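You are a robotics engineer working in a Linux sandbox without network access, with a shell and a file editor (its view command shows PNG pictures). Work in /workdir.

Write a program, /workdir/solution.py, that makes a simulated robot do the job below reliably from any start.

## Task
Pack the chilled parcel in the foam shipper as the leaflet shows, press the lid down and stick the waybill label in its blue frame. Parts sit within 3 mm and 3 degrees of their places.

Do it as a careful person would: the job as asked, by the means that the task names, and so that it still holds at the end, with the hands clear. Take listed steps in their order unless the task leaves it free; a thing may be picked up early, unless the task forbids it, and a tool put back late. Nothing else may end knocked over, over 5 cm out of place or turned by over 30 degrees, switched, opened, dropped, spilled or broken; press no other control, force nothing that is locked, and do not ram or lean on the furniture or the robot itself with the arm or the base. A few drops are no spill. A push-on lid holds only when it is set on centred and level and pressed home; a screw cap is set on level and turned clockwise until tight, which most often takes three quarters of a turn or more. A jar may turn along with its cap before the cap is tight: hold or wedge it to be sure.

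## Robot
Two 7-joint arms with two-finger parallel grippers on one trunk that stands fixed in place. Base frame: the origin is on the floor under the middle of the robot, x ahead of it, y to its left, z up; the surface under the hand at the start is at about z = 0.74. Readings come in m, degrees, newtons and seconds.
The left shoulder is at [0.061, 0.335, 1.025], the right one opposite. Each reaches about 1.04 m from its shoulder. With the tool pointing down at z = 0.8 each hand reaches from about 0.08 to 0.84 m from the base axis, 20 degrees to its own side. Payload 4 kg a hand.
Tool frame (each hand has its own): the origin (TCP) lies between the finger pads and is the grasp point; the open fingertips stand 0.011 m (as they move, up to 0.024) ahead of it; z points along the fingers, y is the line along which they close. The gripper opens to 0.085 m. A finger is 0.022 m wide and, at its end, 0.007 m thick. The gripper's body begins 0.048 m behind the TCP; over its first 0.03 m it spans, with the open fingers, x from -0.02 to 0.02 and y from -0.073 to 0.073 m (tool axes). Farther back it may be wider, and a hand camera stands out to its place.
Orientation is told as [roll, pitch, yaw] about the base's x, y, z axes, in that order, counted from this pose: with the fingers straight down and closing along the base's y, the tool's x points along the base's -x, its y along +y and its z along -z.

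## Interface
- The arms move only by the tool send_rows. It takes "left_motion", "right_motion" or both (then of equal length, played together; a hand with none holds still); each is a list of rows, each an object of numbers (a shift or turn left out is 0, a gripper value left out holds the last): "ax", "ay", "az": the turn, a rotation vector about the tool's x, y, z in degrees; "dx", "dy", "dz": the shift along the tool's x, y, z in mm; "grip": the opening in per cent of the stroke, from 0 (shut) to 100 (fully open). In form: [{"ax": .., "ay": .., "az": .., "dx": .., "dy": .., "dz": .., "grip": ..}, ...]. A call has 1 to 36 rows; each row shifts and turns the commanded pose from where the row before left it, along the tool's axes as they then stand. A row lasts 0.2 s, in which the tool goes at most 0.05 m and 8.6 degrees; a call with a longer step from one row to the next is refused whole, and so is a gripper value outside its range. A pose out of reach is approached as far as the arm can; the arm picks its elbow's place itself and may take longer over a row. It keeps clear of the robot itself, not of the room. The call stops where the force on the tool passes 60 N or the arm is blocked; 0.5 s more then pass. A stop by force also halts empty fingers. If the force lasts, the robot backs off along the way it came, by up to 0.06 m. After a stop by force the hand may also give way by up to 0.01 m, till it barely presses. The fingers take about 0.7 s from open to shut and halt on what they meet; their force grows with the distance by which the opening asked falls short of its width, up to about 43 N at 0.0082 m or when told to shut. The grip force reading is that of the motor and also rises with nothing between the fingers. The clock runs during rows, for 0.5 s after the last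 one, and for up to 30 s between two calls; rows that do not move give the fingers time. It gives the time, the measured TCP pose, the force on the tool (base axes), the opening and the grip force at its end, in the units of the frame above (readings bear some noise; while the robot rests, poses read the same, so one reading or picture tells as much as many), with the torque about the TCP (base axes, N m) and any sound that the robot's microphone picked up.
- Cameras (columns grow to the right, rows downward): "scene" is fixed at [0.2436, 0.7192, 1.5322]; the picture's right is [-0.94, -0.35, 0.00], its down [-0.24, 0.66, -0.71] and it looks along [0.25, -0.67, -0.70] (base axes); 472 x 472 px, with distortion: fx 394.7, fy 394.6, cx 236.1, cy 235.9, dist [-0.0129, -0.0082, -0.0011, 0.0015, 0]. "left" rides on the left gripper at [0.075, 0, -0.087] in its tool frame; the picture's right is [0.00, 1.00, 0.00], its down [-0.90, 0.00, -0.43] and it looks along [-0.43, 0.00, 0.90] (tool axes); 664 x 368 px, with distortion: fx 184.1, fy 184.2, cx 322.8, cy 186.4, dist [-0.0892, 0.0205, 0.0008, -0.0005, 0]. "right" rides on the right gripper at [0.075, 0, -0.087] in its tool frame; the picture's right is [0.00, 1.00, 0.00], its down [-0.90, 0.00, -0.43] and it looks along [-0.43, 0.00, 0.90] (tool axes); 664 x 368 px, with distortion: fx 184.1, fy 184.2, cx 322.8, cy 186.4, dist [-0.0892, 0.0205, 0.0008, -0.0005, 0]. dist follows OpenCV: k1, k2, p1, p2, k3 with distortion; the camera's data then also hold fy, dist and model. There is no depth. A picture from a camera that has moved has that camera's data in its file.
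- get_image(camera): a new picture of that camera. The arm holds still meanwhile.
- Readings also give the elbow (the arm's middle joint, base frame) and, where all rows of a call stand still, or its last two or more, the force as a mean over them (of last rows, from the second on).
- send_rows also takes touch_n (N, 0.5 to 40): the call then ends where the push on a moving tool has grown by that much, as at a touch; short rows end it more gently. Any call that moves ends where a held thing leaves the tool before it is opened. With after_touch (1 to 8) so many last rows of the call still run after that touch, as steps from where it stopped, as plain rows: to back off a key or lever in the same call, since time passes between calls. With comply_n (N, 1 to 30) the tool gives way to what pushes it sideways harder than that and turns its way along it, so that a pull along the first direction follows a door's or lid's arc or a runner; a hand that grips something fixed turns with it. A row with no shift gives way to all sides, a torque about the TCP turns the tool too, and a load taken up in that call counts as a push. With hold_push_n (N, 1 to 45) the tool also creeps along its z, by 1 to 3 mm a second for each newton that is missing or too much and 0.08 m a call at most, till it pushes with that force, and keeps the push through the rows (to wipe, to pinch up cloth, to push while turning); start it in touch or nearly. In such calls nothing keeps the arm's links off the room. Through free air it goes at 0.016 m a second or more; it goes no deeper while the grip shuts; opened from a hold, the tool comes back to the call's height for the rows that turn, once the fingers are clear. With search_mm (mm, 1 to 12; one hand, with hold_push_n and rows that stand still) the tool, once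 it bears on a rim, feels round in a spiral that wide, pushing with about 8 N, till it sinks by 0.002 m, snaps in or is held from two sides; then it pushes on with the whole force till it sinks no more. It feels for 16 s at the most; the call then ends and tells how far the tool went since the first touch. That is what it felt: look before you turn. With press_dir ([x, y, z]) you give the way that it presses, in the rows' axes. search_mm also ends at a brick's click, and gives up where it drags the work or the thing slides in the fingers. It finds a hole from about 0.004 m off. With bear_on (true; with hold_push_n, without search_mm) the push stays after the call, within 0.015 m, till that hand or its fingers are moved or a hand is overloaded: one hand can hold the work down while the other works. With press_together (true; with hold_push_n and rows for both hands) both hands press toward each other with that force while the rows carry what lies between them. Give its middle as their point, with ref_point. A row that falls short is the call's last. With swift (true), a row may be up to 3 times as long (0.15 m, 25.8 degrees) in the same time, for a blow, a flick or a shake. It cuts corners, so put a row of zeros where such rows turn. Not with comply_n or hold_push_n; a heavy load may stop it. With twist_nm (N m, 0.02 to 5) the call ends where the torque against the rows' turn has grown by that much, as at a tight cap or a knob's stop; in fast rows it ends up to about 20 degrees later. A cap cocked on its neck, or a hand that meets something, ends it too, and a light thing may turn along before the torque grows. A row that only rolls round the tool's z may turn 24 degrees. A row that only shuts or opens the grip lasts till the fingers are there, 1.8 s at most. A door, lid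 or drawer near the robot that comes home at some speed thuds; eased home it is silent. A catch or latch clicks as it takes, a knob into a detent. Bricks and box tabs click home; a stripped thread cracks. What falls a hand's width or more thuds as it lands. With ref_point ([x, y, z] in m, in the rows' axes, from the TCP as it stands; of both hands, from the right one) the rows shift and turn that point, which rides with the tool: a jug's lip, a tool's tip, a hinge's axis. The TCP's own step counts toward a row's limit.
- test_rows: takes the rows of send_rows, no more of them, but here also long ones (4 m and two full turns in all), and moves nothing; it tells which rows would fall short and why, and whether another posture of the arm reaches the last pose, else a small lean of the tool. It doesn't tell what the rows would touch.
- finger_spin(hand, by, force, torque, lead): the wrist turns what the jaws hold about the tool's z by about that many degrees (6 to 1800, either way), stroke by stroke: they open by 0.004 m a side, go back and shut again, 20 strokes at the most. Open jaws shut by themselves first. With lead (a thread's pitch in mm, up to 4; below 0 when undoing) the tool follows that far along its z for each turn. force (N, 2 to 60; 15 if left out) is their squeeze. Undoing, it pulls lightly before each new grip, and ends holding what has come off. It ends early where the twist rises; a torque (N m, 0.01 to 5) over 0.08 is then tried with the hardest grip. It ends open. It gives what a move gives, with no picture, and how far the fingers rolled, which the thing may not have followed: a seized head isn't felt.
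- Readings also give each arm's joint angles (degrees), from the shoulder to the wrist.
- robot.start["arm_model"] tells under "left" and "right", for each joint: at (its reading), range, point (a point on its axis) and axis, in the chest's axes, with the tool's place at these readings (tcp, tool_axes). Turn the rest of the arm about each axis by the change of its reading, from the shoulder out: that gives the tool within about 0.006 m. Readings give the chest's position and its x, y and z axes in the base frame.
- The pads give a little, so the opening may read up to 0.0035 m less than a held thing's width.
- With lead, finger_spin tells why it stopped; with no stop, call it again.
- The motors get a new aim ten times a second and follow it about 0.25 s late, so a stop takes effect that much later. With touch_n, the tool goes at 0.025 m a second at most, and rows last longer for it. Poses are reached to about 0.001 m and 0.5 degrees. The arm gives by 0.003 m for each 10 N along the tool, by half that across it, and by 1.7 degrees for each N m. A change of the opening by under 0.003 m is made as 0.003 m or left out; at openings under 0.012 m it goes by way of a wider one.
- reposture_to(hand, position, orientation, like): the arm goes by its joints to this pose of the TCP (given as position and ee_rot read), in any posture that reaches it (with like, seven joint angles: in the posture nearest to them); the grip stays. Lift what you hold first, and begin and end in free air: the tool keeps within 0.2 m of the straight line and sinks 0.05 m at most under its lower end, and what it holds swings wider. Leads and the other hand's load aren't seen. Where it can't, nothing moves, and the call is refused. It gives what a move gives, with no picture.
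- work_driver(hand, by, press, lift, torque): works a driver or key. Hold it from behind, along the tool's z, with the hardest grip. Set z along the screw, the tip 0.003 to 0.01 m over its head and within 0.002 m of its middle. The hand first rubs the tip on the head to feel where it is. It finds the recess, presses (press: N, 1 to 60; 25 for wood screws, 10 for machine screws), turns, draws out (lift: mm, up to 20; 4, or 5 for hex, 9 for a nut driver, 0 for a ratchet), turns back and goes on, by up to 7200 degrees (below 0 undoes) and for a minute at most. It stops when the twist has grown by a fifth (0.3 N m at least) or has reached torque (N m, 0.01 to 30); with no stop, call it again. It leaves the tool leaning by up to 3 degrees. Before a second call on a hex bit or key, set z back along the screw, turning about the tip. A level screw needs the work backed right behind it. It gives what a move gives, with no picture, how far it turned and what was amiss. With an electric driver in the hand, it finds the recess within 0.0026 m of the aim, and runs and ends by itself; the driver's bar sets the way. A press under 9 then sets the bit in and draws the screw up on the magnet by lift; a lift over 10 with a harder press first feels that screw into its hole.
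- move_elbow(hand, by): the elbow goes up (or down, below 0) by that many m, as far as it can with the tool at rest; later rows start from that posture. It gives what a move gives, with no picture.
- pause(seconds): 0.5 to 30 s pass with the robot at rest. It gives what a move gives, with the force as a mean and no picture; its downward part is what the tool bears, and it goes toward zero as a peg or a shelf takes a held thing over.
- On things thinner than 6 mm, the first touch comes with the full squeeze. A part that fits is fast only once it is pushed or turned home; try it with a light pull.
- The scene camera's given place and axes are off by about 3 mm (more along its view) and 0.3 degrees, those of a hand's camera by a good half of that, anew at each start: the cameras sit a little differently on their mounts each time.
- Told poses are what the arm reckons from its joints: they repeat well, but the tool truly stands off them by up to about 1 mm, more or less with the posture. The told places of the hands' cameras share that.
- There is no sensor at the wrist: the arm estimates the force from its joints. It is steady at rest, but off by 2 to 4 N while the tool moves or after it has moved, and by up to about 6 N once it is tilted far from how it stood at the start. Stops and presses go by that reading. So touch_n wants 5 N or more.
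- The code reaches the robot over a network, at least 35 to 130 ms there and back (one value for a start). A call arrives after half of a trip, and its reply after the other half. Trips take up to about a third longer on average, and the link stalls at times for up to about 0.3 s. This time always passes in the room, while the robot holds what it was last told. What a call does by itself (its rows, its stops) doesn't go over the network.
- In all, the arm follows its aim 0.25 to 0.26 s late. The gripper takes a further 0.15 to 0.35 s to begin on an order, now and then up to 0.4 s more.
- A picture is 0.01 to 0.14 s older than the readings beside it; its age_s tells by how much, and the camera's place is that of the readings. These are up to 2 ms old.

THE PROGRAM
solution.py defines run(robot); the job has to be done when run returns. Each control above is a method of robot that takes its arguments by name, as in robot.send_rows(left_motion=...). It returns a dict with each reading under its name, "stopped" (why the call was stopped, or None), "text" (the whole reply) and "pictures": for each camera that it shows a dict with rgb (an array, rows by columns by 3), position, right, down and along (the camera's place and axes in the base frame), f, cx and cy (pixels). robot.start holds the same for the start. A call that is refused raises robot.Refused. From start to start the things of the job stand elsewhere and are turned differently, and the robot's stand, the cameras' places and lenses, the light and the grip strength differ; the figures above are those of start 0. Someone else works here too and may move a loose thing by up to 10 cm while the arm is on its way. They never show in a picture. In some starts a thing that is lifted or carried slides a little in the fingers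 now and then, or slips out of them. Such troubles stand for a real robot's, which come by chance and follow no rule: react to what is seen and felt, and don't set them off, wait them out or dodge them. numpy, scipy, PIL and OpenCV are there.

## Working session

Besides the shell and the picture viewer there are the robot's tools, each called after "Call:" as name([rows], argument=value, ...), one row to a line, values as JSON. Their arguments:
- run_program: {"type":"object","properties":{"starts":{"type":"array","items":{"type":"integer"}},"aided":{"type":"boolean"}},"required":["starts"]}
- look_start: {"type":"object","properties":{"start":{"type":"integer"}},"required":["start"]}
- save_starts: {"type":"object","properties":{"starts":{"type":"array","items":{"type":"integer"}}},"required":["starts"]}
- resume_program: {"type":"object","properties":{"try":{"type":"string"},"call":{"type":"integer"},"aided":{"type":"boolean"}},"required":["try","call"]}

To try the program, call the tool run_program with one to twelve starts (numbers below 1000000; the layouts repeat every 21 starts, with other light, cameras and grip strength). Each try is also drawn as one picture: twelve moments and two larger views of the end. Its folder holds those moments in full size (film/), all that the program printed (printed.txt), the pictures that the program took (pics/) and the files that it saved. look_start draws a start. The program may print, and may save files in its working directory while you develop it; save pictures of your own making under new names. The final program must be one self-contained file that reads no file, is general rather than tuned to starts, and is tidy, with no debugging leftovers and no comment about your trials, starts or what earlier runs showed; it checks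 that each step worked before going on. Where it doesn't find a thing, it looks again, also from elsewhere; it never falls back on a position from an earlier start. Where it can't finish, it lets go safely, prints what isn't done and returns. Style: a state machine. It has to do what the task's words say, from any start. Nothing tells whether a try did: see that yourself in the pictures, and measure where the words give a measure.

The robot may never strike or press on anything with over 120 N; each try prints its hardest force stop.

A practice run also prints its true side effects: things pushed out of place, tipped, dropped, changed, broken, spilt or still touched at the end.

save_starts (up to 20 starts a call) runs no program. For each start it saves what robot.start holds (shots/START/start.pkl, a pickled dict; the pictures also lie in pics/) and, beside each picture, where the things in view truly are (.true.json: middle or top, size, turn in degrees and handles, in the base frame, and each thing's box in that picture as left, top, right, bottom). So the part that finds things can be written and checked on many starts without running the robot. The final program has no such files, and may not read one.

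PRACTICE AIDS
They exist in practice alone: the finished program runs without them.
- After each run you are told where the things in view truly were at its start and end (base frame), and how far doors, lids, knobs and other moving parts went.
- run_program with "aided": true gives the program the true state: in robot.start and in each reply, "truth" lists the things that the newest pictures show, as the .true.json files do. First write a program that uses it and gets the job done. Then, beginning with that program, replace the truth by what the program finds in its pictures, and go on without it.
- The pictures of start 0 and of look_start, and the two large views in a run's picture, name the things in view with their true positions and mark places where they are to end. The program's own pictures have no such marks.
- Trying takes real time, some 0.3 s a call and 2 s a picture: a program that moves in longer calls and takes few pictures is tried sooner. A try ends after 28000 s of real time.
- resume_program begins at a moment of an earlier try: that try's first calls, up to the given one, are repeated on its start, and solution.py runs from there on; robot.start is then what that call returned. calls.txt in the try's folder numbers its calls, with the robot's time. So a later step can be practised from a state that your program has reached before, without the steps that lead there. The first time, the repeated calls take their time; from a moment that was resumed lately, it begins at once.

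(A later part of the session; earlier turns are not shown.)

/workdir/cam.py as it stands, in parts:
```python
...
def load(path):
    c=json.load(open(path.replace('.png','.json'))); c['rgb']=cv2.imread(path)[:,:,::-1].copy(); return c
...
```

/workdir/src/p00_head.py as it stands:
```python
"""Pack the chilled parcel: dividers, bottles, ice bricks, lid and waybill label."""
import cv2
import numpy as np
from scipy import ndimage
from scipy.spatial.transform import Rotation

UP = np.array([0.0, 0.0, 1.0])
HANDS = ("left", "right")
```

```bash
cd /workdir && cat src/p30_view.py src/p35_fit.py src/p40_kinds.py
```

```text
# ---------------------------------------------------------------- pictures

def ramp(value, low, high):
    return np.clip((value - low) / (high - low), 0, 1)


def excess(a, b):
    return (a - b) / (a + b + 8)


# Picture planes in which edges are looked for, and masks that tell how much a pixel is of a colour.
PLANES = {
    "light": lambda r, g, b: 0.45 * r + 0.4 * g + 0.15 * b,
    "red": lambda r, g, b: r - g,
    "yellow": lambda r, g, b: g - b,
    "blue": lambda r, g, b: b - r,
    "brown": lambda r, g, b: r - b,
    "is white": lambda r, g, b: ramp(np.minimum(r, b), 105, 140),
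    "is paper": lambda r, g, b: ramp(cv2.dilate(np.minimum(r, b), np.ones((2, 2))), 125, 175),
    "is red": lambda r, g, b: ramp(excess(r, g), 0.2, 0.3),
    "is yellow": lambda r, g, b: ramp(excess(np.minimum(r, g), b), 0.3, 0.42),
    "is blue": lambda r, g, b: ramp(excess(b, r), 0.21, 0.3),
    "is ink": lambda r, g, b: ramp(b - r - cv2.medianBlur(b - r, 5), 2, 14),
    "is brown": lambda r, g, b: (ramp(excess(r, b), 0.06, 0.14) * ramp(excess(r, g), 0.03, 0.07)
                                 * ramp(excess(r, g), 0.32, 0.24) * ramp(excess(g, b), 0.48, 0.38)),
}
TABLE_COLOUR = np.array([91.0, 108.0, 120.0])


class View:
    """One picture with its camera. `mount` corrects the camera's told place, in the camera's own axes;
    `gain` evens out its colours; `clear` marks the pixels that show the room."""

    def __init__(self, picture, mount=None, gain=1.0):
        self.rgb = (np.asarray(picture["rgb"]) * gain).astype(np.float32)
        axes = np.column_stack([picture["right"], picture["down"], picture["along"]])
        self.told = Pose(picture["position"], Rotation.from_matrix(axes).as_matrix())
        self.camera = self.told @ (mount or Pose())
        self.focal = np.array([picture["f"], picture.get("fy", picture["f"])])
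        self.centre = np.array([picture["cx"], picture["cy"]])
        self.dist = np.asarray(picture.get("dist", np.zeros(5)), float)
        self.clear = np.zeros(self.rgb.shape[:2], np.float32)
        self.clear[2:-2, 2:-2] = 1
        self.planes = {}

    def pixels(self, q):
        """Pixels of points in the camera's axes; those behind it land far outside the picture."""
        ahead = q[..., 2] > 0.01
        xy = np.clip(q[..., :2] / np.where(ahead, q[..., 2], 1.0)[..., None], -5, 5)
        x, y = xy[..., 0], xy[..., 1]
        k1, k2, p1, p2, k3 = self.dist
        r = x * x + y * y
        g = 1 + r * (k1 + r * (k2 + r * k3))
        bent = np.stack([x * g + 2 * p1 * x * y + p2 * (r + 2 * x * x),
                         y * g + 2 * p2 * x * y + p1 * (r + 2 * y * y)], -1)
        return np.where((ahead & (r < 6))[..., None], bent * self.focal + self.centre, -1000.0)

    def project(self, points):
        return self.pixels(self.camera.local(points))

    def hide(self, points, margin=2):
        """Marks the picture of the convex body round these points as not clear."""
        share = np.linspace(0, 1, 4)[:, None, None, None]
        uv = self.project((points[:, None] * share + points[None] * (1 - share)).reshape(-1, 3))
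        uv = uv[uv[:, 0] > -999]
        if len(uv) > 2:
            hull = cv2.convexHull(np.round(uv).astype(np.int32))
            cv2.fillConvexPoly(self.clear, hull, 0)
            cv2.polylines(self.clear, [hull], True, 0, 2 * margin)

    def hide_fingers(self, tool, opening):
        sections = finger_sections(opening)
        for a, b in zip(sections, sections[1:]):
            for side in (1, -1):
                self.hide(tool.at(np.vstack([a, b]) * [1, side, 1]))

    def plane(self, name):
        if name not in self.planes:
            self.planes[name] = np.ascontiguousarray(PLANES[name](*cv2.split(self.rgb)), np.float32)
        return self.planes[name]

    @staticmethod
    def sample(image, uv):
        uv = np.asarray(uv, np.float32)
        if uv.ndim == 3:
            return cv2.remap(image, uv, None, cv2.INTER_LINEAR)
        return cv2.remap(image, uv[None], None, cv2.INTER_LINEAR)[0]

    def sees(self, points):
        return self.sample(self.clear, self.project(points)) > 0.99

    def table_colours(self):
        """The colours of the pixels that look like the bare table."""
        x, y = np.meshgrid(np.arange(0.28, 0.8, 0.012), np.arange(-0.5, 0.45, 0.012))
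        points = np.column_stack([x.ravel(), y.ravel(), np.full(x.size, TABLE)])
        colours = self.sample(self.rgb, self.project(points))[self.sees(points)]
        blueness = excess(colours[:, 2], colours[:, 0])
        return colours[(blueness > 0.03) & (blueness < 0.26) & (colours[:, 1] > 1.05 * colours[:, 0])]


# ---------------------------------------------------------------- fitting shapes to pictures

class Edges:
    """Points on a thing's edges, in its own axes, each with the edge's direction and the side on which
    the picture plane is brighter."""

    def __init__(self, plane, points, along, bright, least=3.0):
        self.plane, self.points, self.along, self.bright, self.least = plane, points, along, bright, least

    def only(self, keep):
        return Edges(self.plane, self.points[keep], self.along[keep], self.bright[keep], self.least)


def rectangle(plane, half, z, bright_inside=True, pitch=0.006, trim=0.004):
    """The edges of a level rectangle."""
    points, along, inward = [], [], []
    for axis in (0, 1):
        run = np.linspace(trim - half[axis], half[axis] - trim, max(3, int(2 * half[axis] / pitch)))
        t, n = np.eye(3)[axis], np.eye(3)[1 - axis]
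        for sign in (-1, 1):
            points.append(run[:, None] * t + sign * half[1 - axis] * n + z * UP)
            along.append(np.tile(t, (len(run), 1)))
            inward.append(np.tile(-sign * n, (len(run), 1)))
    return Edges(plane, np.vstack(points), np.vstack(along), np.vstack(inward) * (1 if bright_inside else -1))


def silhouette(plane, pieces, eye, pitch=0.003):
    """The outline, seen from `eye`, of convex pieces that are brighter than what lies behind them."""
    ahead = unit(np.vstack(pieces).mean(0) - eye)
    across = np.linalg.svd(ahead[None])[2][1:]

    def flat(points):
        return (100 * (points - eye) @ across.T / np.maximum((points - eye) @ ahead, 1e-3)[:, None]).astype(np.float32)

    rings = [piece[cv2.convexHull(flat(piece), returnPoints=False)[:, 0]] for piece in pieces]
    points, along, bright = [], [], []
    for ring, piece in zip(rings, pieces):
        others = [flat(other) for other in rings if other is not ring]
        for a, b in zip(ring, np.roll(ring, -1, 0)):
            count = max(1, round(np.linalg.norm(b - a) / pitch))
            run = a + (b - a) * ((np.arange(count) + 0.5) / count)[:, None]
            for point, (u, v) in zip(run, flat(run).tolist()):
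                if all(cv2.pointPolygonTest(other, (u, v), True) < -0.3 for other in others):
                    points.append(point)
                    along.append(b - a)
                    bright.append(piece.mean(0) - point)
    points, along, bright = (np.reshape(v, (-1, 3)) for v in (points, along, bright))
    return Edges(plane, points, unit(along), unit(bright), least=6.0)


class Trace:
    """Where a picture shows a thing's edges: each point's step, looked for within `reach` pixels across it."""

    def __init__(self, view, edges, pose, reach):
        self.view, self.looked = view, 0
        self.points, self.uv, self.normal = np.zeros((0, 3)), np.zeros((0, 2)), np.zeros((0, 2))
        if len(edges.points):
            edges = edges.only(view.sees(pose.at(edges.points)))
        if len(edges.points):
            self.measure(edges, pose, reach)

    def measure(self, edges, pose, reach):
        view, world = self.view, pose.at(edges.points)
        uv = view.project(world)
        along = unit(view.project(world + 1e-4 * edges.along @ pose.R.T) - uv + 1e-9)
        normal = along[:, ::-1] * [1, -1]
        side = ((view.project(world + 1e-4 * edges.bright @ pose.R.T) - uv) * normal).sum(1)
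        normal *= np.where(side < 0, -1, 1)[:, None]
        steps = np.arange(-reach - 1.5, reach + 1.51, 0.5)
        line = uv[:, None] + steps[:, None] * normal[:, None]
        profile = sum(view.sample(view.plane(edges.plane), line + k * along[:, None]) for k in (-0.7, 0, 0.7)) / 3
        slope = (profile[:, 4:] + profile[:, 3:-1] - profile[:, 1:-3] - profile[:, :-4]) / 3
        clear = view.sample(view.clear, line[:, 3:-3]) > 0.99
        steps, rows = steps[3:-3], np.arange(len(uv))
        peaks = slope[:, 1:-1] * (clear & (slope[:, 1:-1] >= slope[:, :-2]) & (slope[:, 1:-1] > slope[:, 2:]))
        best = np.argmax(peaks * np.exp(-0.5 * (steps / reach) ** 2), 1)
        before, at, after = (slope[rows, best + k] for k in range(3))
        offset = steps[best] + 0.25 * np.clip((after - before) / np.maximum(2 * at - before - after, 1e-6), -1, 1)
        found = peaks[rows, best] > edges.least
        self.looked = len(uv)
        self.points, self.uv, self.normal = edges.points[found], (uv + offset[:, None] * normal)[found], normal[found]

    def misses(self, pose, camera=None):
        seen = self.view.pixels((camera or self.view.camera).local(pose.at(self.points)))
        return ((seen - self.uv) * self.normal).sum(1)


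def traces(shape, pose, views, reach):
    found = [Trace(view, edges, pose, reach) for view in views for edges in shape(pose.local(view.camera.p))]
    return [t for t in found if t.looked]


def solve(misses, start, scale, rounds=3):
    """Robust least squares. `misses(x)` is in pixels; x counts in expected spreads, which hold it near 0."""
    x = np.array(start, float)
    for _ in range(rounds):
        r = misses(x)
        J = np.column_stack([(misses(x + 1e-3 * e) - r) / 1e-3 for e in np.eye(len(x))])
        w = 1 / (1 + (r / scale) ** 2) ** 2
        x -= np.linalg.solve(J.T @ (J * w[:, None]) + np.eye(len(x)), J.T @ (w * r) + x)
    return x


def freedoms(*ways):
    """The ways in which a fit may move a thing: ("shift", direction, metres) or ("turn", axis, degrees)."""
    return np.array([np.r_[unit(v) * size, 0, 0, 0] if way == "shift" else np.r_[0, 0, 0, unit(v) * np.radians(size)]
                     for way, v, size in ways])


ON_LEVEL = freedoms(("shift", (1, 0, 0), 0.01), ("shift", (0, 1, 0), 0.01), ("turn", UP, 8))


class Fit:
    """A shape fitted to pictures: its pose, how many edge points could be seen and the share that agree."""

    def __init__(self, shape, guess, views, free=ON_LEVEL, reaches=(5, 3, 2)):
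        x, self.pose, found = np.zeros(len(free)), guess, []
        for reach in reaches:
            found = traces(shape, self.pose, views, reach)
            if not found:
                break
            x = solve(lambda x: np.concatenate([t.misses(guess.nudged(x @ free)) for t in found]), x, reach / 2.5)
            self.pose = guess.nudged(x @ free)
        self.seen = sum(t.looked for t in found)
        self.share = sum(int((np.abs(t.misses(self.pose)) < 1.0).sum()) for t in found) / max(self.seen, 1)

    def good(self, share=0.55, seen=20):
        return self.share >= share and self.seen >= seen


def calibrate(views, things, mount):
    """Finds a hand camera's mount error from pictures of level things, given as (shape, pose) pairs."""
    spread = np.array([0.002, 0.002, 0.002, 0.004, 0.004, 0.004])
    x = np.r_[np.r_[mount.p, np.radians(turn_vector(mount.R))] / spread, np.zeros(3 * len(things))]

    def unpack(x):
        return (Pose().nudged(x[:6] * spread),
                [pose.nudged(step @ ON_LEVEL) for (_, pose), step in zip(things, x[6:].reshape(-1, 3))])

    def misses(x):
        mount, poses = unpack(x)
        return np.concatenate([np.zeros(0)] + [t.misses(pose, t.view.told @ mount)
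                                               for pose, group in zip(poses, found) for t in group])

    for reach in (6, 4, 2, 2):
        mount, poses = unpack(x)
        for view in views:
            view.camera = view.told @ mount
        found = [traces(shape, pose, views, reach) for (shape, _), pose in zip(things, poses)]
        x = solve(misses, x, reach / 3)
    return unpack(x)[0], (np.abs(misses(x)) < 0.7).sum() / max(sum(t.looked for group in found for t in group), 1)


class Layer:
    """A level cut through a thing, for the search: a rounded rectangle with a band that shows the mask's
    colour and a band that doesn't. Bands count from the outline outward."""

    def __init__(self, mask, z, half, radius=0.0, shows=(-1, -0.001), lacks=(0.003, 0.010), centre=0.0):
        self.mask, self.z, self.half, self.radius = mask, z, np.array(half), radius
        self.shows, self.lacks, self.centre = shows, lacks, centre

    def kernel(self, yaw, cell):
        n = int((np.hypot(*self.half) + abs(self.centre) + 0.014) / cell)
        fine = (np.arange(-3 * n - 1, 3 * n + 2) * cell / 3).astype(np.float32)
        c, s = np.float32(heading(yaw)[:2])
        a = np.abs(fine[:, None] * c + fine * s - np.float32(self.centre)) - np.float32(self.half[0] - self.radius)
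        b = np.abs(fine * c - fine[:, None] * s) - np.float32(self.half[1] - self.radius)
        d = np.hypot(np.maximum(a, 0), np.maximum(b, 0)) + np.minimum(np.maximum(a, b), 0) - self.radius
        shows, lacks = ((d > low) & (d < high) for low, high in (self.shows, self.lacks))
        kernel = (shows / shows.sum() - lacks / lacks.sum()).astype(np.float32)
        return 9 * cv2.resize(kernel, (2 * n + 1, 2 * n + 1), interpolation=cv2.INTER_AREA)


def search(layers, yaws, views, area, base, cell, count):
    """The likeliest places of a thing that stands on the level `base` within the area (x0, x1, y0, y1)."""
    rim = max(np.hypot(*layer.half) for layer in layers)
    xs, ys = np.arange(area[0] - rim, area[1] + rim, cell), np.arange(area[2] - rim, area[3] + rim, cell)
    grid = np.stack(np.meshgrid(xs, ys, [0.0], indexing="ij"), -1)[:, :, 0]
    maps = []
    for layer in layers:
        points = grid + UP * (base + layer.z)
        total, weight = np.zeros(grid.shape[:2], np.float32), np.full(grid.shape[:2], 0.01, np.float32)
        for view in views:
            uv, rays = view.project(points), view.camera.p - points
            w = view.sample(view.clear, uv) * rays[..., 2] / np.linalg.norm(rays, axis=-1) ** 2
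            total += w * view.sample(view.plane(layer.mask), uv)
            weight += w
        maps.append(total / weight)
    scores = np.array([sum(cv2.filter2D(level, -1, layer.kernel(yaw, cell), borderType=cv2.BORDER_CONSTANT)
                           for layer, level in zip(layers, maps)) for yaw in yaws]) / len(layers)
    best, which = scores.max(0), scores.argmax(0)
    inside = (grid[..., 0] >= area[0]) & (grid[..., 0] <= area[1]) & (grid[..., 1] >= area[2]) & (grid[..., 1] <= area[3])
    peaks = np.argwhere((best == ndimage.maximum_filter(best, int(0.03 / cell))) & (best > 0.15) & inside)
    peaks = sorted(peaks.tolist(), key=lambda ij: -best[ij[0], ij[1]])[:count]
    return [(Pose.flat(xs[i], ys[j], base, yaws[which[i, j]]), float(best[i, j])) for i, j in peaks]


# ---------------------------------------------------------------- the things of the job

def circle(radius, z, count=28):
    return np.array([radius * heading(360 * (k + 0.5) / count) + z * UP for k in range(count)])


def slab(half, bottom, top):
    return box_corners((-half[0], half[0]), (-half[1], half[1]), (bottom, top))


def facing(edges, eye, least):
    """Keeps the edges from whose dark side the eye looks, by at least the slope `least`."""
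    rays = eye - edges.points
    return edges.only(-(rays * edges.bright).sum(1) > least * rays[:, 2])


SHIPPER_OUTSIDE = rectangle("light", SHIPPER_HALF, LEDGE)
SHIPPER_INSIDE = rectangle("light", CAVITY_HALF, LIP, bright_inside=False)
LID_OUTSIDE = rectangle("light", SHIPPER_HALF, LID_TOP)
FRAME = [rectangle("blue", np.add(FRAME_HALF, FRAME_LINE / 2), LID_TOP, trim=0.007),
         rectangle("blue", np.subtract(FRAME_HALF, FRAME_LINE / 2), LID_TOP, bright_inside=False, trim=0.007)]
LABEL_EDGES = rectangle("light", LABEL_HALF, 0.0, pitch=0.004)
RACK_EDGES = rectangle("brown", RACK_HALF, RACK_TOP)
BOTTLE_PIECES = [np.vstack([circle(0.0175, 0.078), circle(0.0175, 0.058)]),
                 np.vstack([circle(0.017, 0.058), circle(0.026, 0.045), circle(0.026, 0.034)])]


def shipper_shape(eye):
    return [facing(SHIPPER_OUTSIDE, eye, -1.0), facing(SHIPPER_INSIDE, eye, 0.15)]


def lid_shape(eye):
    return [LID_OUTSIDE] + FRAME


def rack_shape(eye):
    rays = eye - RACK_EDGES.points
    return [RACK_EDGES.only((rays * RACK_EDGES.bright).sum(1) < 0.3 * rays[:, 2])]


class Kind:
    """What a kind of thing measures and looks like. `shape(eye)` gives the edges to fit, `layers` the cuts
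    to search with, `period` the turn after which it looks the same (None: any)."""

    def __init__(self, name, half, height, shape, layers=(), period=180, base=TABLE):
        self.name, self.half, self.height, self.shape = name, half, height, shape
        self.layers, self.period, self.base = layers, period, base

    def find(self, views, area, count=1):
        """Up to `count` fits of such things standing in the area, the best first."""
        large = max(self.half) > 0.05
        yaws = np.arange(0, self.period, 4 if large else 10) if self.period else [0.0]
        fits = [(Fit(self.shape, pose, views), score) for pose, score in
                search(self.layers, yaws, views, area, self.base, 0.004 if large else 0.003, count + 3)]
        found = []
        for fit, _ in sorted(fits, key=lambda pair: -pair[0].share - pair[1]):
            if fit.good(0.45) and all(np.linalg.norm(fit.pose.p - other.pose.p) > 0.025 for other in found):
                found.append(fit)
        return found[:count]


def bottle_kind(name, colour):
    layers = [Layer("is " + colour, z, (r, r), r) for z, r in ((0.077, 0.0175), (0.042, 0.026))]
    return Kind(name, (0.026, 0.026), 0.078, lambda eye: [silhouette(colour, BOTTLE_PIECES, eye)], layers, None)


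def divider_kind(name, length):
    half = (length / 2, 0.0015)
    return Kind(name, half, 0.044, lambda eye: [silhouette("brown", [slab(half, 0, 0.044)], eye)])


SHIPPER = Kind("shipper", SHIPPER_HALF, LIP, shipper_shape,
               [Layer("is white", LEDGE, SHIPPER_HALF, shows=(-0.015, -0.002)),
                Layer("is white", LIP, CAVITY_HALF, shows=(0.001, 0.008), lacks=(-0.010, -0.002))])
LID = Kind("lid", SHIPPER_HALF, HANDLE_TOP, lid_shape,
           [Layer("is white", LID_TOP, SHIPPER_HALF, shows=(-0.03, -0.002)),
            Layer("is ink", LID_TOP, FRAME_HALF, shows=(-0.002, 0.002), lacks=(0.006, 0.012))])
LABEL = Kind("label", LABEL_HALF, 0.0005, lambda eye: [LABEL_EDGES],
             [Layer("is paper", 0.0, LABEL_HALF, shows=(-0.012, -0.001))], base=TABLE + LABEL_LEVEL)
RACK = Kind("rack", RACK_HALF, 0.013, rack_shape, [Layer("is brown", RACK_TOP, RACK_HALF, shows=(-0.03, -0.002))])
CHILLI = bottle_kind("chilli sauce bottle", "red")
HONEY = bottle_kind("honey bottle", "yellow")
BRICK = Kind("ice brick", (0.0275, 0.0095), 0.068,
             lambda eye: [silhouette("blue", [slab((0.027, 0.009), 0.0005, 0.0675)], eye)],
             [Layer("is blue", z, (0.0275, 0.0095)) for z in (0.066, 0.035, 0.003)])
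LONG_DIVIDER = divider_kind("long divider", 0.179)
SHORT_DIVIDER = divider_kind("short divider", 0.118)
```

```bash
cd /workdir && cat dev/d_arm.py mk.sh last.sh mont.py; nproc; free -g; python3 -c "import numpy, scipy, cv2; print(numpy.__version__, scipy.__version__, cv2.__version__)"
```

```text
DOWN = np.diag([-1.0, 1.0, -1.0])
import pickle, time
class Dev:
    def __init__(s,robot):
        s.r=robot; s.last=robot.start; s.log=[]
        st=robot.start
        if 'arm_model' not in st: st=dict(st,arm_model=ARM_MODEL)
        ch=Pose(st['chest position'],np.array(st['chest axes']).T)
        s.k={h:Kinematics(st['arm_model'][h],ch) for h in HANDS}
        s.cmd={h:s.pose(h) for h in HANDS}
        s.truth=st.get('truth')
    def pose(s,h):
        return Pose(s.last[h+'_position'],Rotation.from_euler('xyz',s.last[h+'_ee_rot'],degrees=True).as_matrix()@DOWN)
    def extra(s):
        return [l for l in s.last['text'].split('\n') if not any(l.startswith(k) for k in ('clock','left_','right_','chest','left joints','right joints'))]
    def rep(s,h,tag='',goal=None):
        L=s.last
        e='' if goal is None else 'err %s %.1f'%(np.round((s.pose(h).p-goal.p)*1000,1),s.pose(h).angle_to(goal))
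        print('t%.1f'%L['clock'],tag,h,L[h+'_position'],e,'F',L[h+'_contact_force'],'T',L[h+'_ft_torque'],'w',L[h+'_gripper_width'],L[h+'_grasp_force'],'q',np.round(L[h+'_joint angles']).astype(int).tolist(),L['stopped'] or '',s.extra() or '')
    def rows(s,a,b,step=0.04,ang=8):
        rv=turn_vector(a.R.T@b.R)
        n=int(max(1,np.ceil(np.linalg.norm(b.p-a.p)/step),np.ceil(np.linalg.norm(rv)/ang)))
        out=[];R=a.R
        for i in range(n):
            d=R.T@(b.p-a.p)/n*1000
            out.append(dict(zip(('dx','dy','dz','ax','ay','az'),map(float,np.r_[d,rv/n]))))
            R=R@Rotation.from_rotvec(rv/n,degrees=True).as_matrix()
        return out
    def line(s,h,goal,step=0.04,ang=8,grip=None,tail=1,tag='',**kw):
        rows=s.rows(s.cmd[h],goal,step,ang)+[{}]*tail
        if grip is not None: rows[0]['grip']=float(grip/0.085*100)
        ok=True
        for i in range(0,len(rows),36):
            s.last=s.r.send_rows(**{h+'_motion':rows[i:i+36]},**kw)
            if s.last['stopped'] or 'out of reach' in s.last['text']: ok=False;break
        s.cmd[h]=goal if ok and not ('hold_push_n' in kw or 'comply_n' in kw) else s.pose(h)
        s.rep(h,tag or 'line',goal)
        return ok
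    def jump(s,h,goal,tag=''):
        q,c=s.k[h].posture(goal,0.733)
        if q is None: print('unreachable',h,goal.p,s.k[h].stretch(goal)); return False
        try:
            s.last=s.r.reposture_to(hand=h,position=goal.p.tolist(),orientation=Rotation.from_matrix(goal.R@DOWN).as_euler('xyz',degrees=True).tolist(),like=q.tolist())
        except s.r.Refused as e:
            print('refused',e); return False
        s.cmd[h]=goal
        print('   like',np.round(q).astype(int).tolist(),round(c,2))
        s.rep(h,tag or 'jump',goal); return True
    def grip(s,h,w):
        s.last=s.r.send_rows(**{h+'_motion':[{'grip':float(w/0.085*100)}]})
        s.rep(h,'grip')
    def pic(s,c,tag=''):
        r=s.r.get_image(camera=c)
        s.log.append((tag,c,r['pictures'][c],{k:v for k,v in s.last.items() if k!='pictures'},r.get('truth')))
        if r.get('truth'): s.truth=r['truth']
        return r
    def things(s,name):
        return [t for t in s.truth if t['name']==name]
    def show(s,*names):
        for t in s.truth:
            if t['name'] in names: print('   truth',t['name'],t['centre'],'yaw',t['yaw'],'tilt',t['tilt'],t['foot_top_z'],t['size'])
    def save(s): pickle.dump(s.log,open('log.pkl','wb'))
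#!/bin/bash
# experiment build: mk.sh dev/eN.py
cat src/p00_head.py src/p10_geom.py src/p20_kin.py dev/d_model.py dev/d_arm.py "$@" > solution.py
#!/bin/bash
d=$(ls -d /workdir/runs/* | tail -${1:-1} | head -1); echo $d
import sys,cv2,numpy as np
# usage: out cols scale [crop x0,y0,x1,y1] files...
out,cols,sc=sys.argv[1],int(sys.argv[2]),float(sys.argv[3]); fs=sys.argv[4:]
crop=None
if ',' in fs[0]: crop=list(map(int,fs[0].split(','))); fs=fs[1:]
ims=[]
for f in fs:
    im=cv2.imread(f)
    if crop: im=im[crop[1]:crop[3],crop[0]:crop[2]]
    im=cv2.resize(im,None,fx=sc,fy=sc,interpolation=cv2.INTER_CUBIC if sc>1 else cv2.INTER_AREA)
    cv2.putText(im,'/'.join(f.split('/')[-3:]).replace('pics/',''),(3,12),0,0.42,(0,255,255),1)
    ims.append(im)
H=max(i.shape[0] for i in ims);W=max(i.shape[1] for i in ims)
ims=[cv2.copyMakeBorder(i,0,H-i.shape[0],0,W-i.shape[1],0) for i in ims]
while len(ims)%cols: ims.append(np.zeros_like(ims[0]))
cv2.imwrite(out,np.vstack([np.hstack(ims[i:i+cols]) for i in range(0,len(ims),cols)]))
2
               total        used        free      shared  buff/cache   available
Mem:               3           0           3           0           0           3
Swap:              0           0           0
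2.3.5 1.16.1 4.12.0
```

View /workdir/start0/pics/000_scene.png

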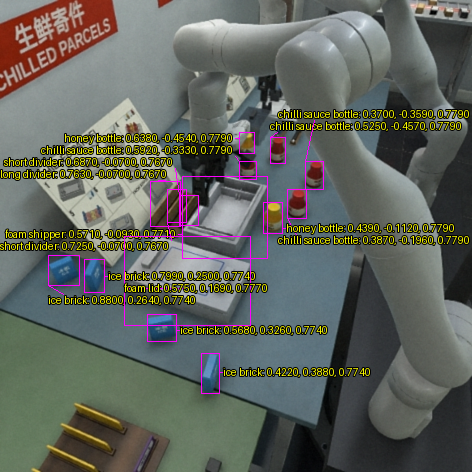

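```bash
cd /workdir && cat dev/e5.py && cat dev/e2.py && ls runs && python3 - <<'E'
import pickle,json
for f in ['runs/004_start2/log.pkl','runs/005_start3/log.pkl','runs/006_start19/log.pkl','runs/007_start1/log.pkl']:
    L=pickle.load(open(f,'rb'))
    print(f,len(L),[(l[0],l[1]) for l in L])
print(L[0][2].keys()); print(L[0][3].keys())
t=json.load(open('shots/1/pics/000_scene.true.json')) if 0 else None
E
ls shots/1 shots/1/pics; python3 -c "
import json,glob
t=json.load(open(glob.glob('/workdir/shots/1/pics/*scene.true.json')[0]))
t=t if isinstance(t,list) else t[list(t.keys())[0]]
for x in t: print({k:v for k,v in x.items()})
" | cut -c1-330
```

```text
def both(x,gl,gr):
    def rows(h,g):
        # pure roll the long way is not needed here
        return g
    n=14
    out={}
    for h,g in (('left',gl),('right',gr)):
        a=x.cmd[h]; rv=turn_vector(a.R.T@g.R); n=max(n,int(np.ceil(np.linalg.norm(rv)/8.3))) if np.linalg.norm(rv)>20 else n
    if x.cmd['left'].angle_to(gl)<5: n=7
    for h,g in (('left',gl),('right',gr)):
        a=x.cmd[h]; rv=turn_vector(a.R.T@g.R); R=a.R; o=[]
        for i in range(n):
            d=R.T@(g.p-a.p)/n*1000
            o.append(dict(zip(('dx','dy','dz','ax','ay','az'),map(float,np.r_[d,rv/n])))); R=R@Rotation.from_rotvec(rv/n,degrees=True).as_matrix()
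        out[h+'_motion']=o; x.cmd[h]=g
    x.last=x.r.send_rows(**out)
    for h in HANDS: x.rep(h,'both',x.cmd[h])
def run(robot):
    x=Dev(robot)
    for c in ('left','right','scene'): x.log.append(('start',c,robot.start['pictures'][c],{k:v for k,v in robot.start.items() if k!='pictures'},robot.start.get('truth')))
    for yl,yr in ((0.18,-0.2),(0.42,-0.45)):
        both(x,Pose([0.56,yl,1.03],hand_axes(270)),Pose([0.56,yr,1.03],hand_axes(90)))
        x.pic('left','survey'); x.pic('right','survey')
    x.pic('scene','survey')
    x.save()
def run(robot):
    x=X(robot)
    log=[]
    def P(h,tag):
        r=x.pic(h); log.append((tag,h,r['pictures'][h],dict((k,v) for k,v in x.last.items() if k not in('pictures',))))
    x.go('right',[0.45,-0.40,1.05],rot())
    h='left'
    # settle tests
    x.go(h,[0.60,0.03,0.90],rot(0,0),tail=0)
    for i in range(3):
        x.last=robot.send_rows(left_motion=[{}]); x.rep(h)
    for i in range(5):
        x.last=robot.send_rows(left_motion=[{'dy':0.3}]); x.rep(h)
    for i in range(5):
        x.last=robot.send_rows(left_motion=[{'dy':-0.3}]); x.rep(h)
    for i in range(3):
        x.last=robot.send_rows(left_motion=[{'dy':10}]); x.rep(h)
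    for i in range(3):
        x.last=robot.send_rows(left_motion=[{'dy':-10}]); x.rep(h)
    for i in range(3):
        x.last=robot.send_rows(left_motion=[{'az':0.2}]); x.rep(h)
    def at(p,R,tag,hh='left'):
        x.go(hh,p,R,tail=2); P(hh,tag)
    at([0.62,0.03,0.84],rot(0,0),'ship')
    at([0.62,0.12,0.84],rot(0,0),'ship')
    at([0.62,-0.06,0.84],rot(0,0),'ship')
    at([0.56,0.03,0.86],rot(0,-25),'ship')
    at([0.56,0.03,0.86],rot(-90,0),'ship')
    at([0.56,-0.06,0.84],rot(-90,0),'ship')
    at([0.56,0.07,0.84],rot(-90,0),'ship')
    at([0.56,0.10,0.86],rot(-90,-25),'ship')
    at([0.56,0.03,0.95],rot(-90,0),'ship')
    at([0.56,0.03,0.95],rot(0,0),'ship')
    at([0.50,0.03,0.90],rot(0,-35),'ship')
    at([0.66,0.03,0.84],rot(0,-45),'rack')
    at([0.73,0.03,0.84],rot(0,-25),'rack')
    at([0.76,0.03,0.83],rot(0,0),'rack')
    at([0.66,0.28,0.90],rot(0,0),'lid')
    at([0.56,0.28,0.86],rot(0,0),'lid')
    at([0.49,0.28,0.85],rot(0,-40),'lid')
    at([0.64,0.28,0.90],rot(-90,0),'lid')
    at([0.54,0.28,0.86],rot(-90,-20),'lid')
    at([0.45,0.28,0.92],rot(0,0),'lid')
    at([0.30,0.39,0.92],rot(25,0),'brick')
    at([0.30,0.39,0.86],rot(25,0),'brick')
    at([0.30,0.39,0.86],rot(-65,0),'brick')
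    x.go('left',[0.40,0.35,1.0],rot(0))
    at([0.72,-0.23,0.92],rot(0,0),'label','right')
    at([0.72,-0.23,0.87],rot(0,-20),'label','right')
    at([0.66,-0.23,0.87],rot(0,-45),'label','right')
    at([0.72,-0.23,0.92],rot(0,0),'label','right')
    at([0.72,-0.28,0.87],rot(90,-30),'label','right')
    at([0.40,-0.30,0.92],rot(0,0),'bottle','right')
    at([0.40,-0.30,0.86],rot(0,0),'bottle','right')
    at([0.40,-0.30,0.86],rot(0,-30),'bottle','right')
    x.go('right',[0.45,-0.40,1.05],rot())
    x.go('left',[0.6,0.1,1.0],rot(0,-30))
    for y in (0.15,0.05,-0.05):
        at([0.885,y,0.985],rot(0,-35),'leaf')
    x.go('left',[0.6,0.1,1.0],rot(0,-30))
    pickle.dump(log,open('log.pkl','wb'))
002_start2
003_start2
004_start2
005_start3
006_start19
007_start0
007_start1
007_start12
007_start13
007_start14
007_start5
007_start6
007_start8
runs/004_start2/log.pkl 34 [('ship', 'left'), ('ship', 'left'), ('ship', 'left'), ('ship', 'left'), ('ship', 'left'), ('ship', 'left'), ('ship', 'left'), ('ship', 'left'), ('ship', 'left'), ('ship', 'left'), ('ship', 'left'), ('rack', 'left'), ('rack', 'left'), ('rack', 'left'), ('lid', 'left'), ('lid', 'left'), ('lid', 'left'), ('lid', 'left'), ('lid', 'left'), ('lid', 'left'), ('brick', 'left'), ('brick', 'left'), ('brick', 'left'), ('label', 'right'), ('label', 'right'), ('label', 'right'), ('label', 'right'), ('label', 'right'), ('bottle', 'right'), ('bottle', 'right'), ('bottle', 'right'), ('leaf', 'left'), ('leaf', 'left'), ('leaf', 'left')]
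runs/005_start3/log.pkl 26 [('ship', 'left'), ('ship', 'left'), ('ship', 'left'), ('ship', 'left'), ('ship', 'left'), ('ship', 'left'), ('ship', 'left'), ('ship', 'left'), ('ship', 'left'), ('ship', 'left'), ('ship', 'left'), ('ship', 'left'), ('ship', 'left'), ('ship', 'right'), ('ship', 'right'), ('ship', 'right'), ('ship', 'right'), ('ship', 'right'), ('ship', 'right'), ('ship', 'right'), ('ship', 'right'), ('ship', 'right'), ('ship', 'right'), ('ship', 'right'), ('ship', 'right'), ('ship', 'right')]
runs/006_start19/log.pkl 14 [('hover', 'right'), ('near', 'right'), ('at', 'right'), ('held', 'right'), ('lift', 'right'), ('lift', 'right'), ('lift', 'right'), ('lift', 'right'), ('up', 'right'), ('over', 'right'), ('over2', 'right'), ('obs', 'left'), ('in', 'right'), ('obs', 'left')]
runs/007_start1/log.pkl 8 [('start', 'left'), ('start', 'right'), ('start', 'scene'), ('survey', 'left'), ('survey', 'right'), ('survey', 'left'), ('survey', 'right'), ('survey', 'scene')]
dict_keys(['position', 'right', 'down', 'along', 'f', 'cx', 'cy', 'fy', 'dist', 'model', 'age_s', 'rgb'])
dict_keys(['stopped', 'text', 'clock', 'left_position', 'left_ee_rot', 'left_contact_force', 'left_ft_torque', 'left_gripper_width', 'left_grasp_force', 'left_joint angles', 'left_elbow', 'right_position', 'right_ee_rot', 'right_contact_force', 'right_ft_torque', 'right_gripper_width', 'right_grasp_force', 'right_joint angles', 'right_elbow', 'chest position', 'chest axes', 'truth', 'arm_model'])
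shots/1:
pics
start.pkl

shots/1/pics:
000_left.json
000_left.png
000_left.true.json
000_right.json
000_right.png
000_right.true.json
000_scene.json
000_scene.png
000_scene.true.jsonTraceback (most recent call last):
  File "<string>", line 5, in <module>
    for x in t: print({k:v for k,v in x.items()})
             ^
TypeError: 'float' object is not iterable
```

```bash
cd /workdir && python3 - <<'E'
import pickle,json
L=pickle.load(open('runs/007_start1/log.pkl','rb'))
for x in L[3][4]: print(str(x)[:420])
t=json.load(open('shots/1/pics/000_scene.true.json'))
print(t.keys())
E
```

```text
{'name': 'foam shipper', 'centre': [0.441, -0.019, 0.771], 'size': [0.273, 0.156, 0.063], 'yaw': 179.0, 'tilt': 0, 'foot_top_z': [0.74, 0.803]}
{'name': 'long divider', 'centre': [0.763, 0.03, 0.767], 'size': [0.179, 0.003, 0.044], 'yaw': -90.0, 'tilt': 0, 'foot_top_z': [0.745, 0.789]}
{'name': 'short divider', 'centre': [0.725, 0.03, 0.767], 'size': [0.118, 0.003, 0.044], 'yaw': -90.0, 'tilt': 0, 'foot_top_z': [0.745, 0.789]}
{'name': 'short divider', 'centre': [0.687, 0.03, 0.767], 'size': [0.118, 0.003, 0.044], 'yaw': -90.0, 'tilt': 0, 'foot_top_z': [0.745, 0.789]}
{'name': 'chilli sauce bottle', 'centre': [0.439, -0.174, 0.779], 'size': [0.052, 0.052, 0.078], 'yaw': -140.0, 'tilt': 0, 'foot_top_z': [0.74, 0.818]}
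{'name': 'honey bottle', 'centre': [0.658, -0.117, 0.779], 'size': [0.052, 0.052, 0.078], 'yaw': -2.0, 'tilt': 0, 'foot_top_z': [0.74, 0.818]}
{'name': 'chilli sauce bottle', 'centre': [0.584, -0.163, 0.779], 'size': [0.052, 0.052, 0.078], 'yaw': -13.0, 'tilt': 0, 'foot_top_z': [0.74, 0.818]}
{'name': 'chilli sauce bottle', 'centre': [0.767, -0.371, 0.779], 'size': [0.052, 0.052, 0.078], 'yaw': -164.0, 'tilt': 0, 'foot_top_z': [0.74, 0.818]}
{'name': 'honey bottle', 'centre': [0.44, -0.34, 0.779], 'size': [0.052, 0.052, 0.078], 'yaw': -113.0, 'tilt': 0, 'foot_top_z': [0.74, 0.818]}
{'name': 'chilli sauce bottle', 'centre': [0.528, -0.249, 0.779], 'size': [0.052, 0.052, 0.078], 'yaw': -150.0, 'tilt': 0, 'foot_top_z': [0.74, 0.818]}
{'name': 'ice brick', 'centre': [0.665, 0.395, 0.774], 'size': [0.019, 0.055, 0.068], 'yaw': -122.0, 'tilt': 0, 'foot_top_z': [0.74, 0.808]}
{'name': 'ice brick', 'centre': [0.877, 0.392, 0.774], 'size': [0.019, 0.055, 0.068], 'yaw': -53.0, 'tilt': 0, 'foot_top_z': [0.74, 0.808]}
{'name': 'ice brick', 'centre': [0.593, 0.279, 0.774], 'size': [0.019, 0.055, 0.068], 'yaw': -31.0, 'tilt': 0, 'foot_top_z': [0.74, 0.808]}
{'name': 'ice brick', 'centre': [0.49, 0.157, 0.774], 'size': [0.019, 0.055, 0.068], 'yaw': -156.0, 'tilt': 0, 'foot_top_z': [0.74, 0.808]}
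{'name': 'foam lid', 'centre': [0.399, 0.346, 0.777], 'size': [0.273, 0.156, 0.074], 'yaw': 25.0, 'tilt': 0, 'foot_top_z': [0.74, 0.814]}
{'name': 'waybill label', 'centre': [0.716, -0.232, 0.815], 'size': [0.092, 0.13, 0.0], 'yaw': -94.0, 'tilt': 0, 'foot_top_z': [0.815, 0.816]}
dict_keys(['time_s', 'things'])
```

```bash
cd /workdir && ls runs/007_start1/pics && python3 mont.py v/a.png 2 1.0 $(ls runs/007_start1/pics/*.png | grep -v scene | tail -4) $(ls runs/007_start12/pics/*.png | grep -v scene | tail -4)
```

```text
000_left.json
000_left.png
000_right.json
000_right.png
000_scene.json
000_scene.png
002_left.json
002_left.png
003_right.json
003_right.png
006_left.json
006_left.png
007_right.json
007_right.png
008_scene.json
008_scene.png
```

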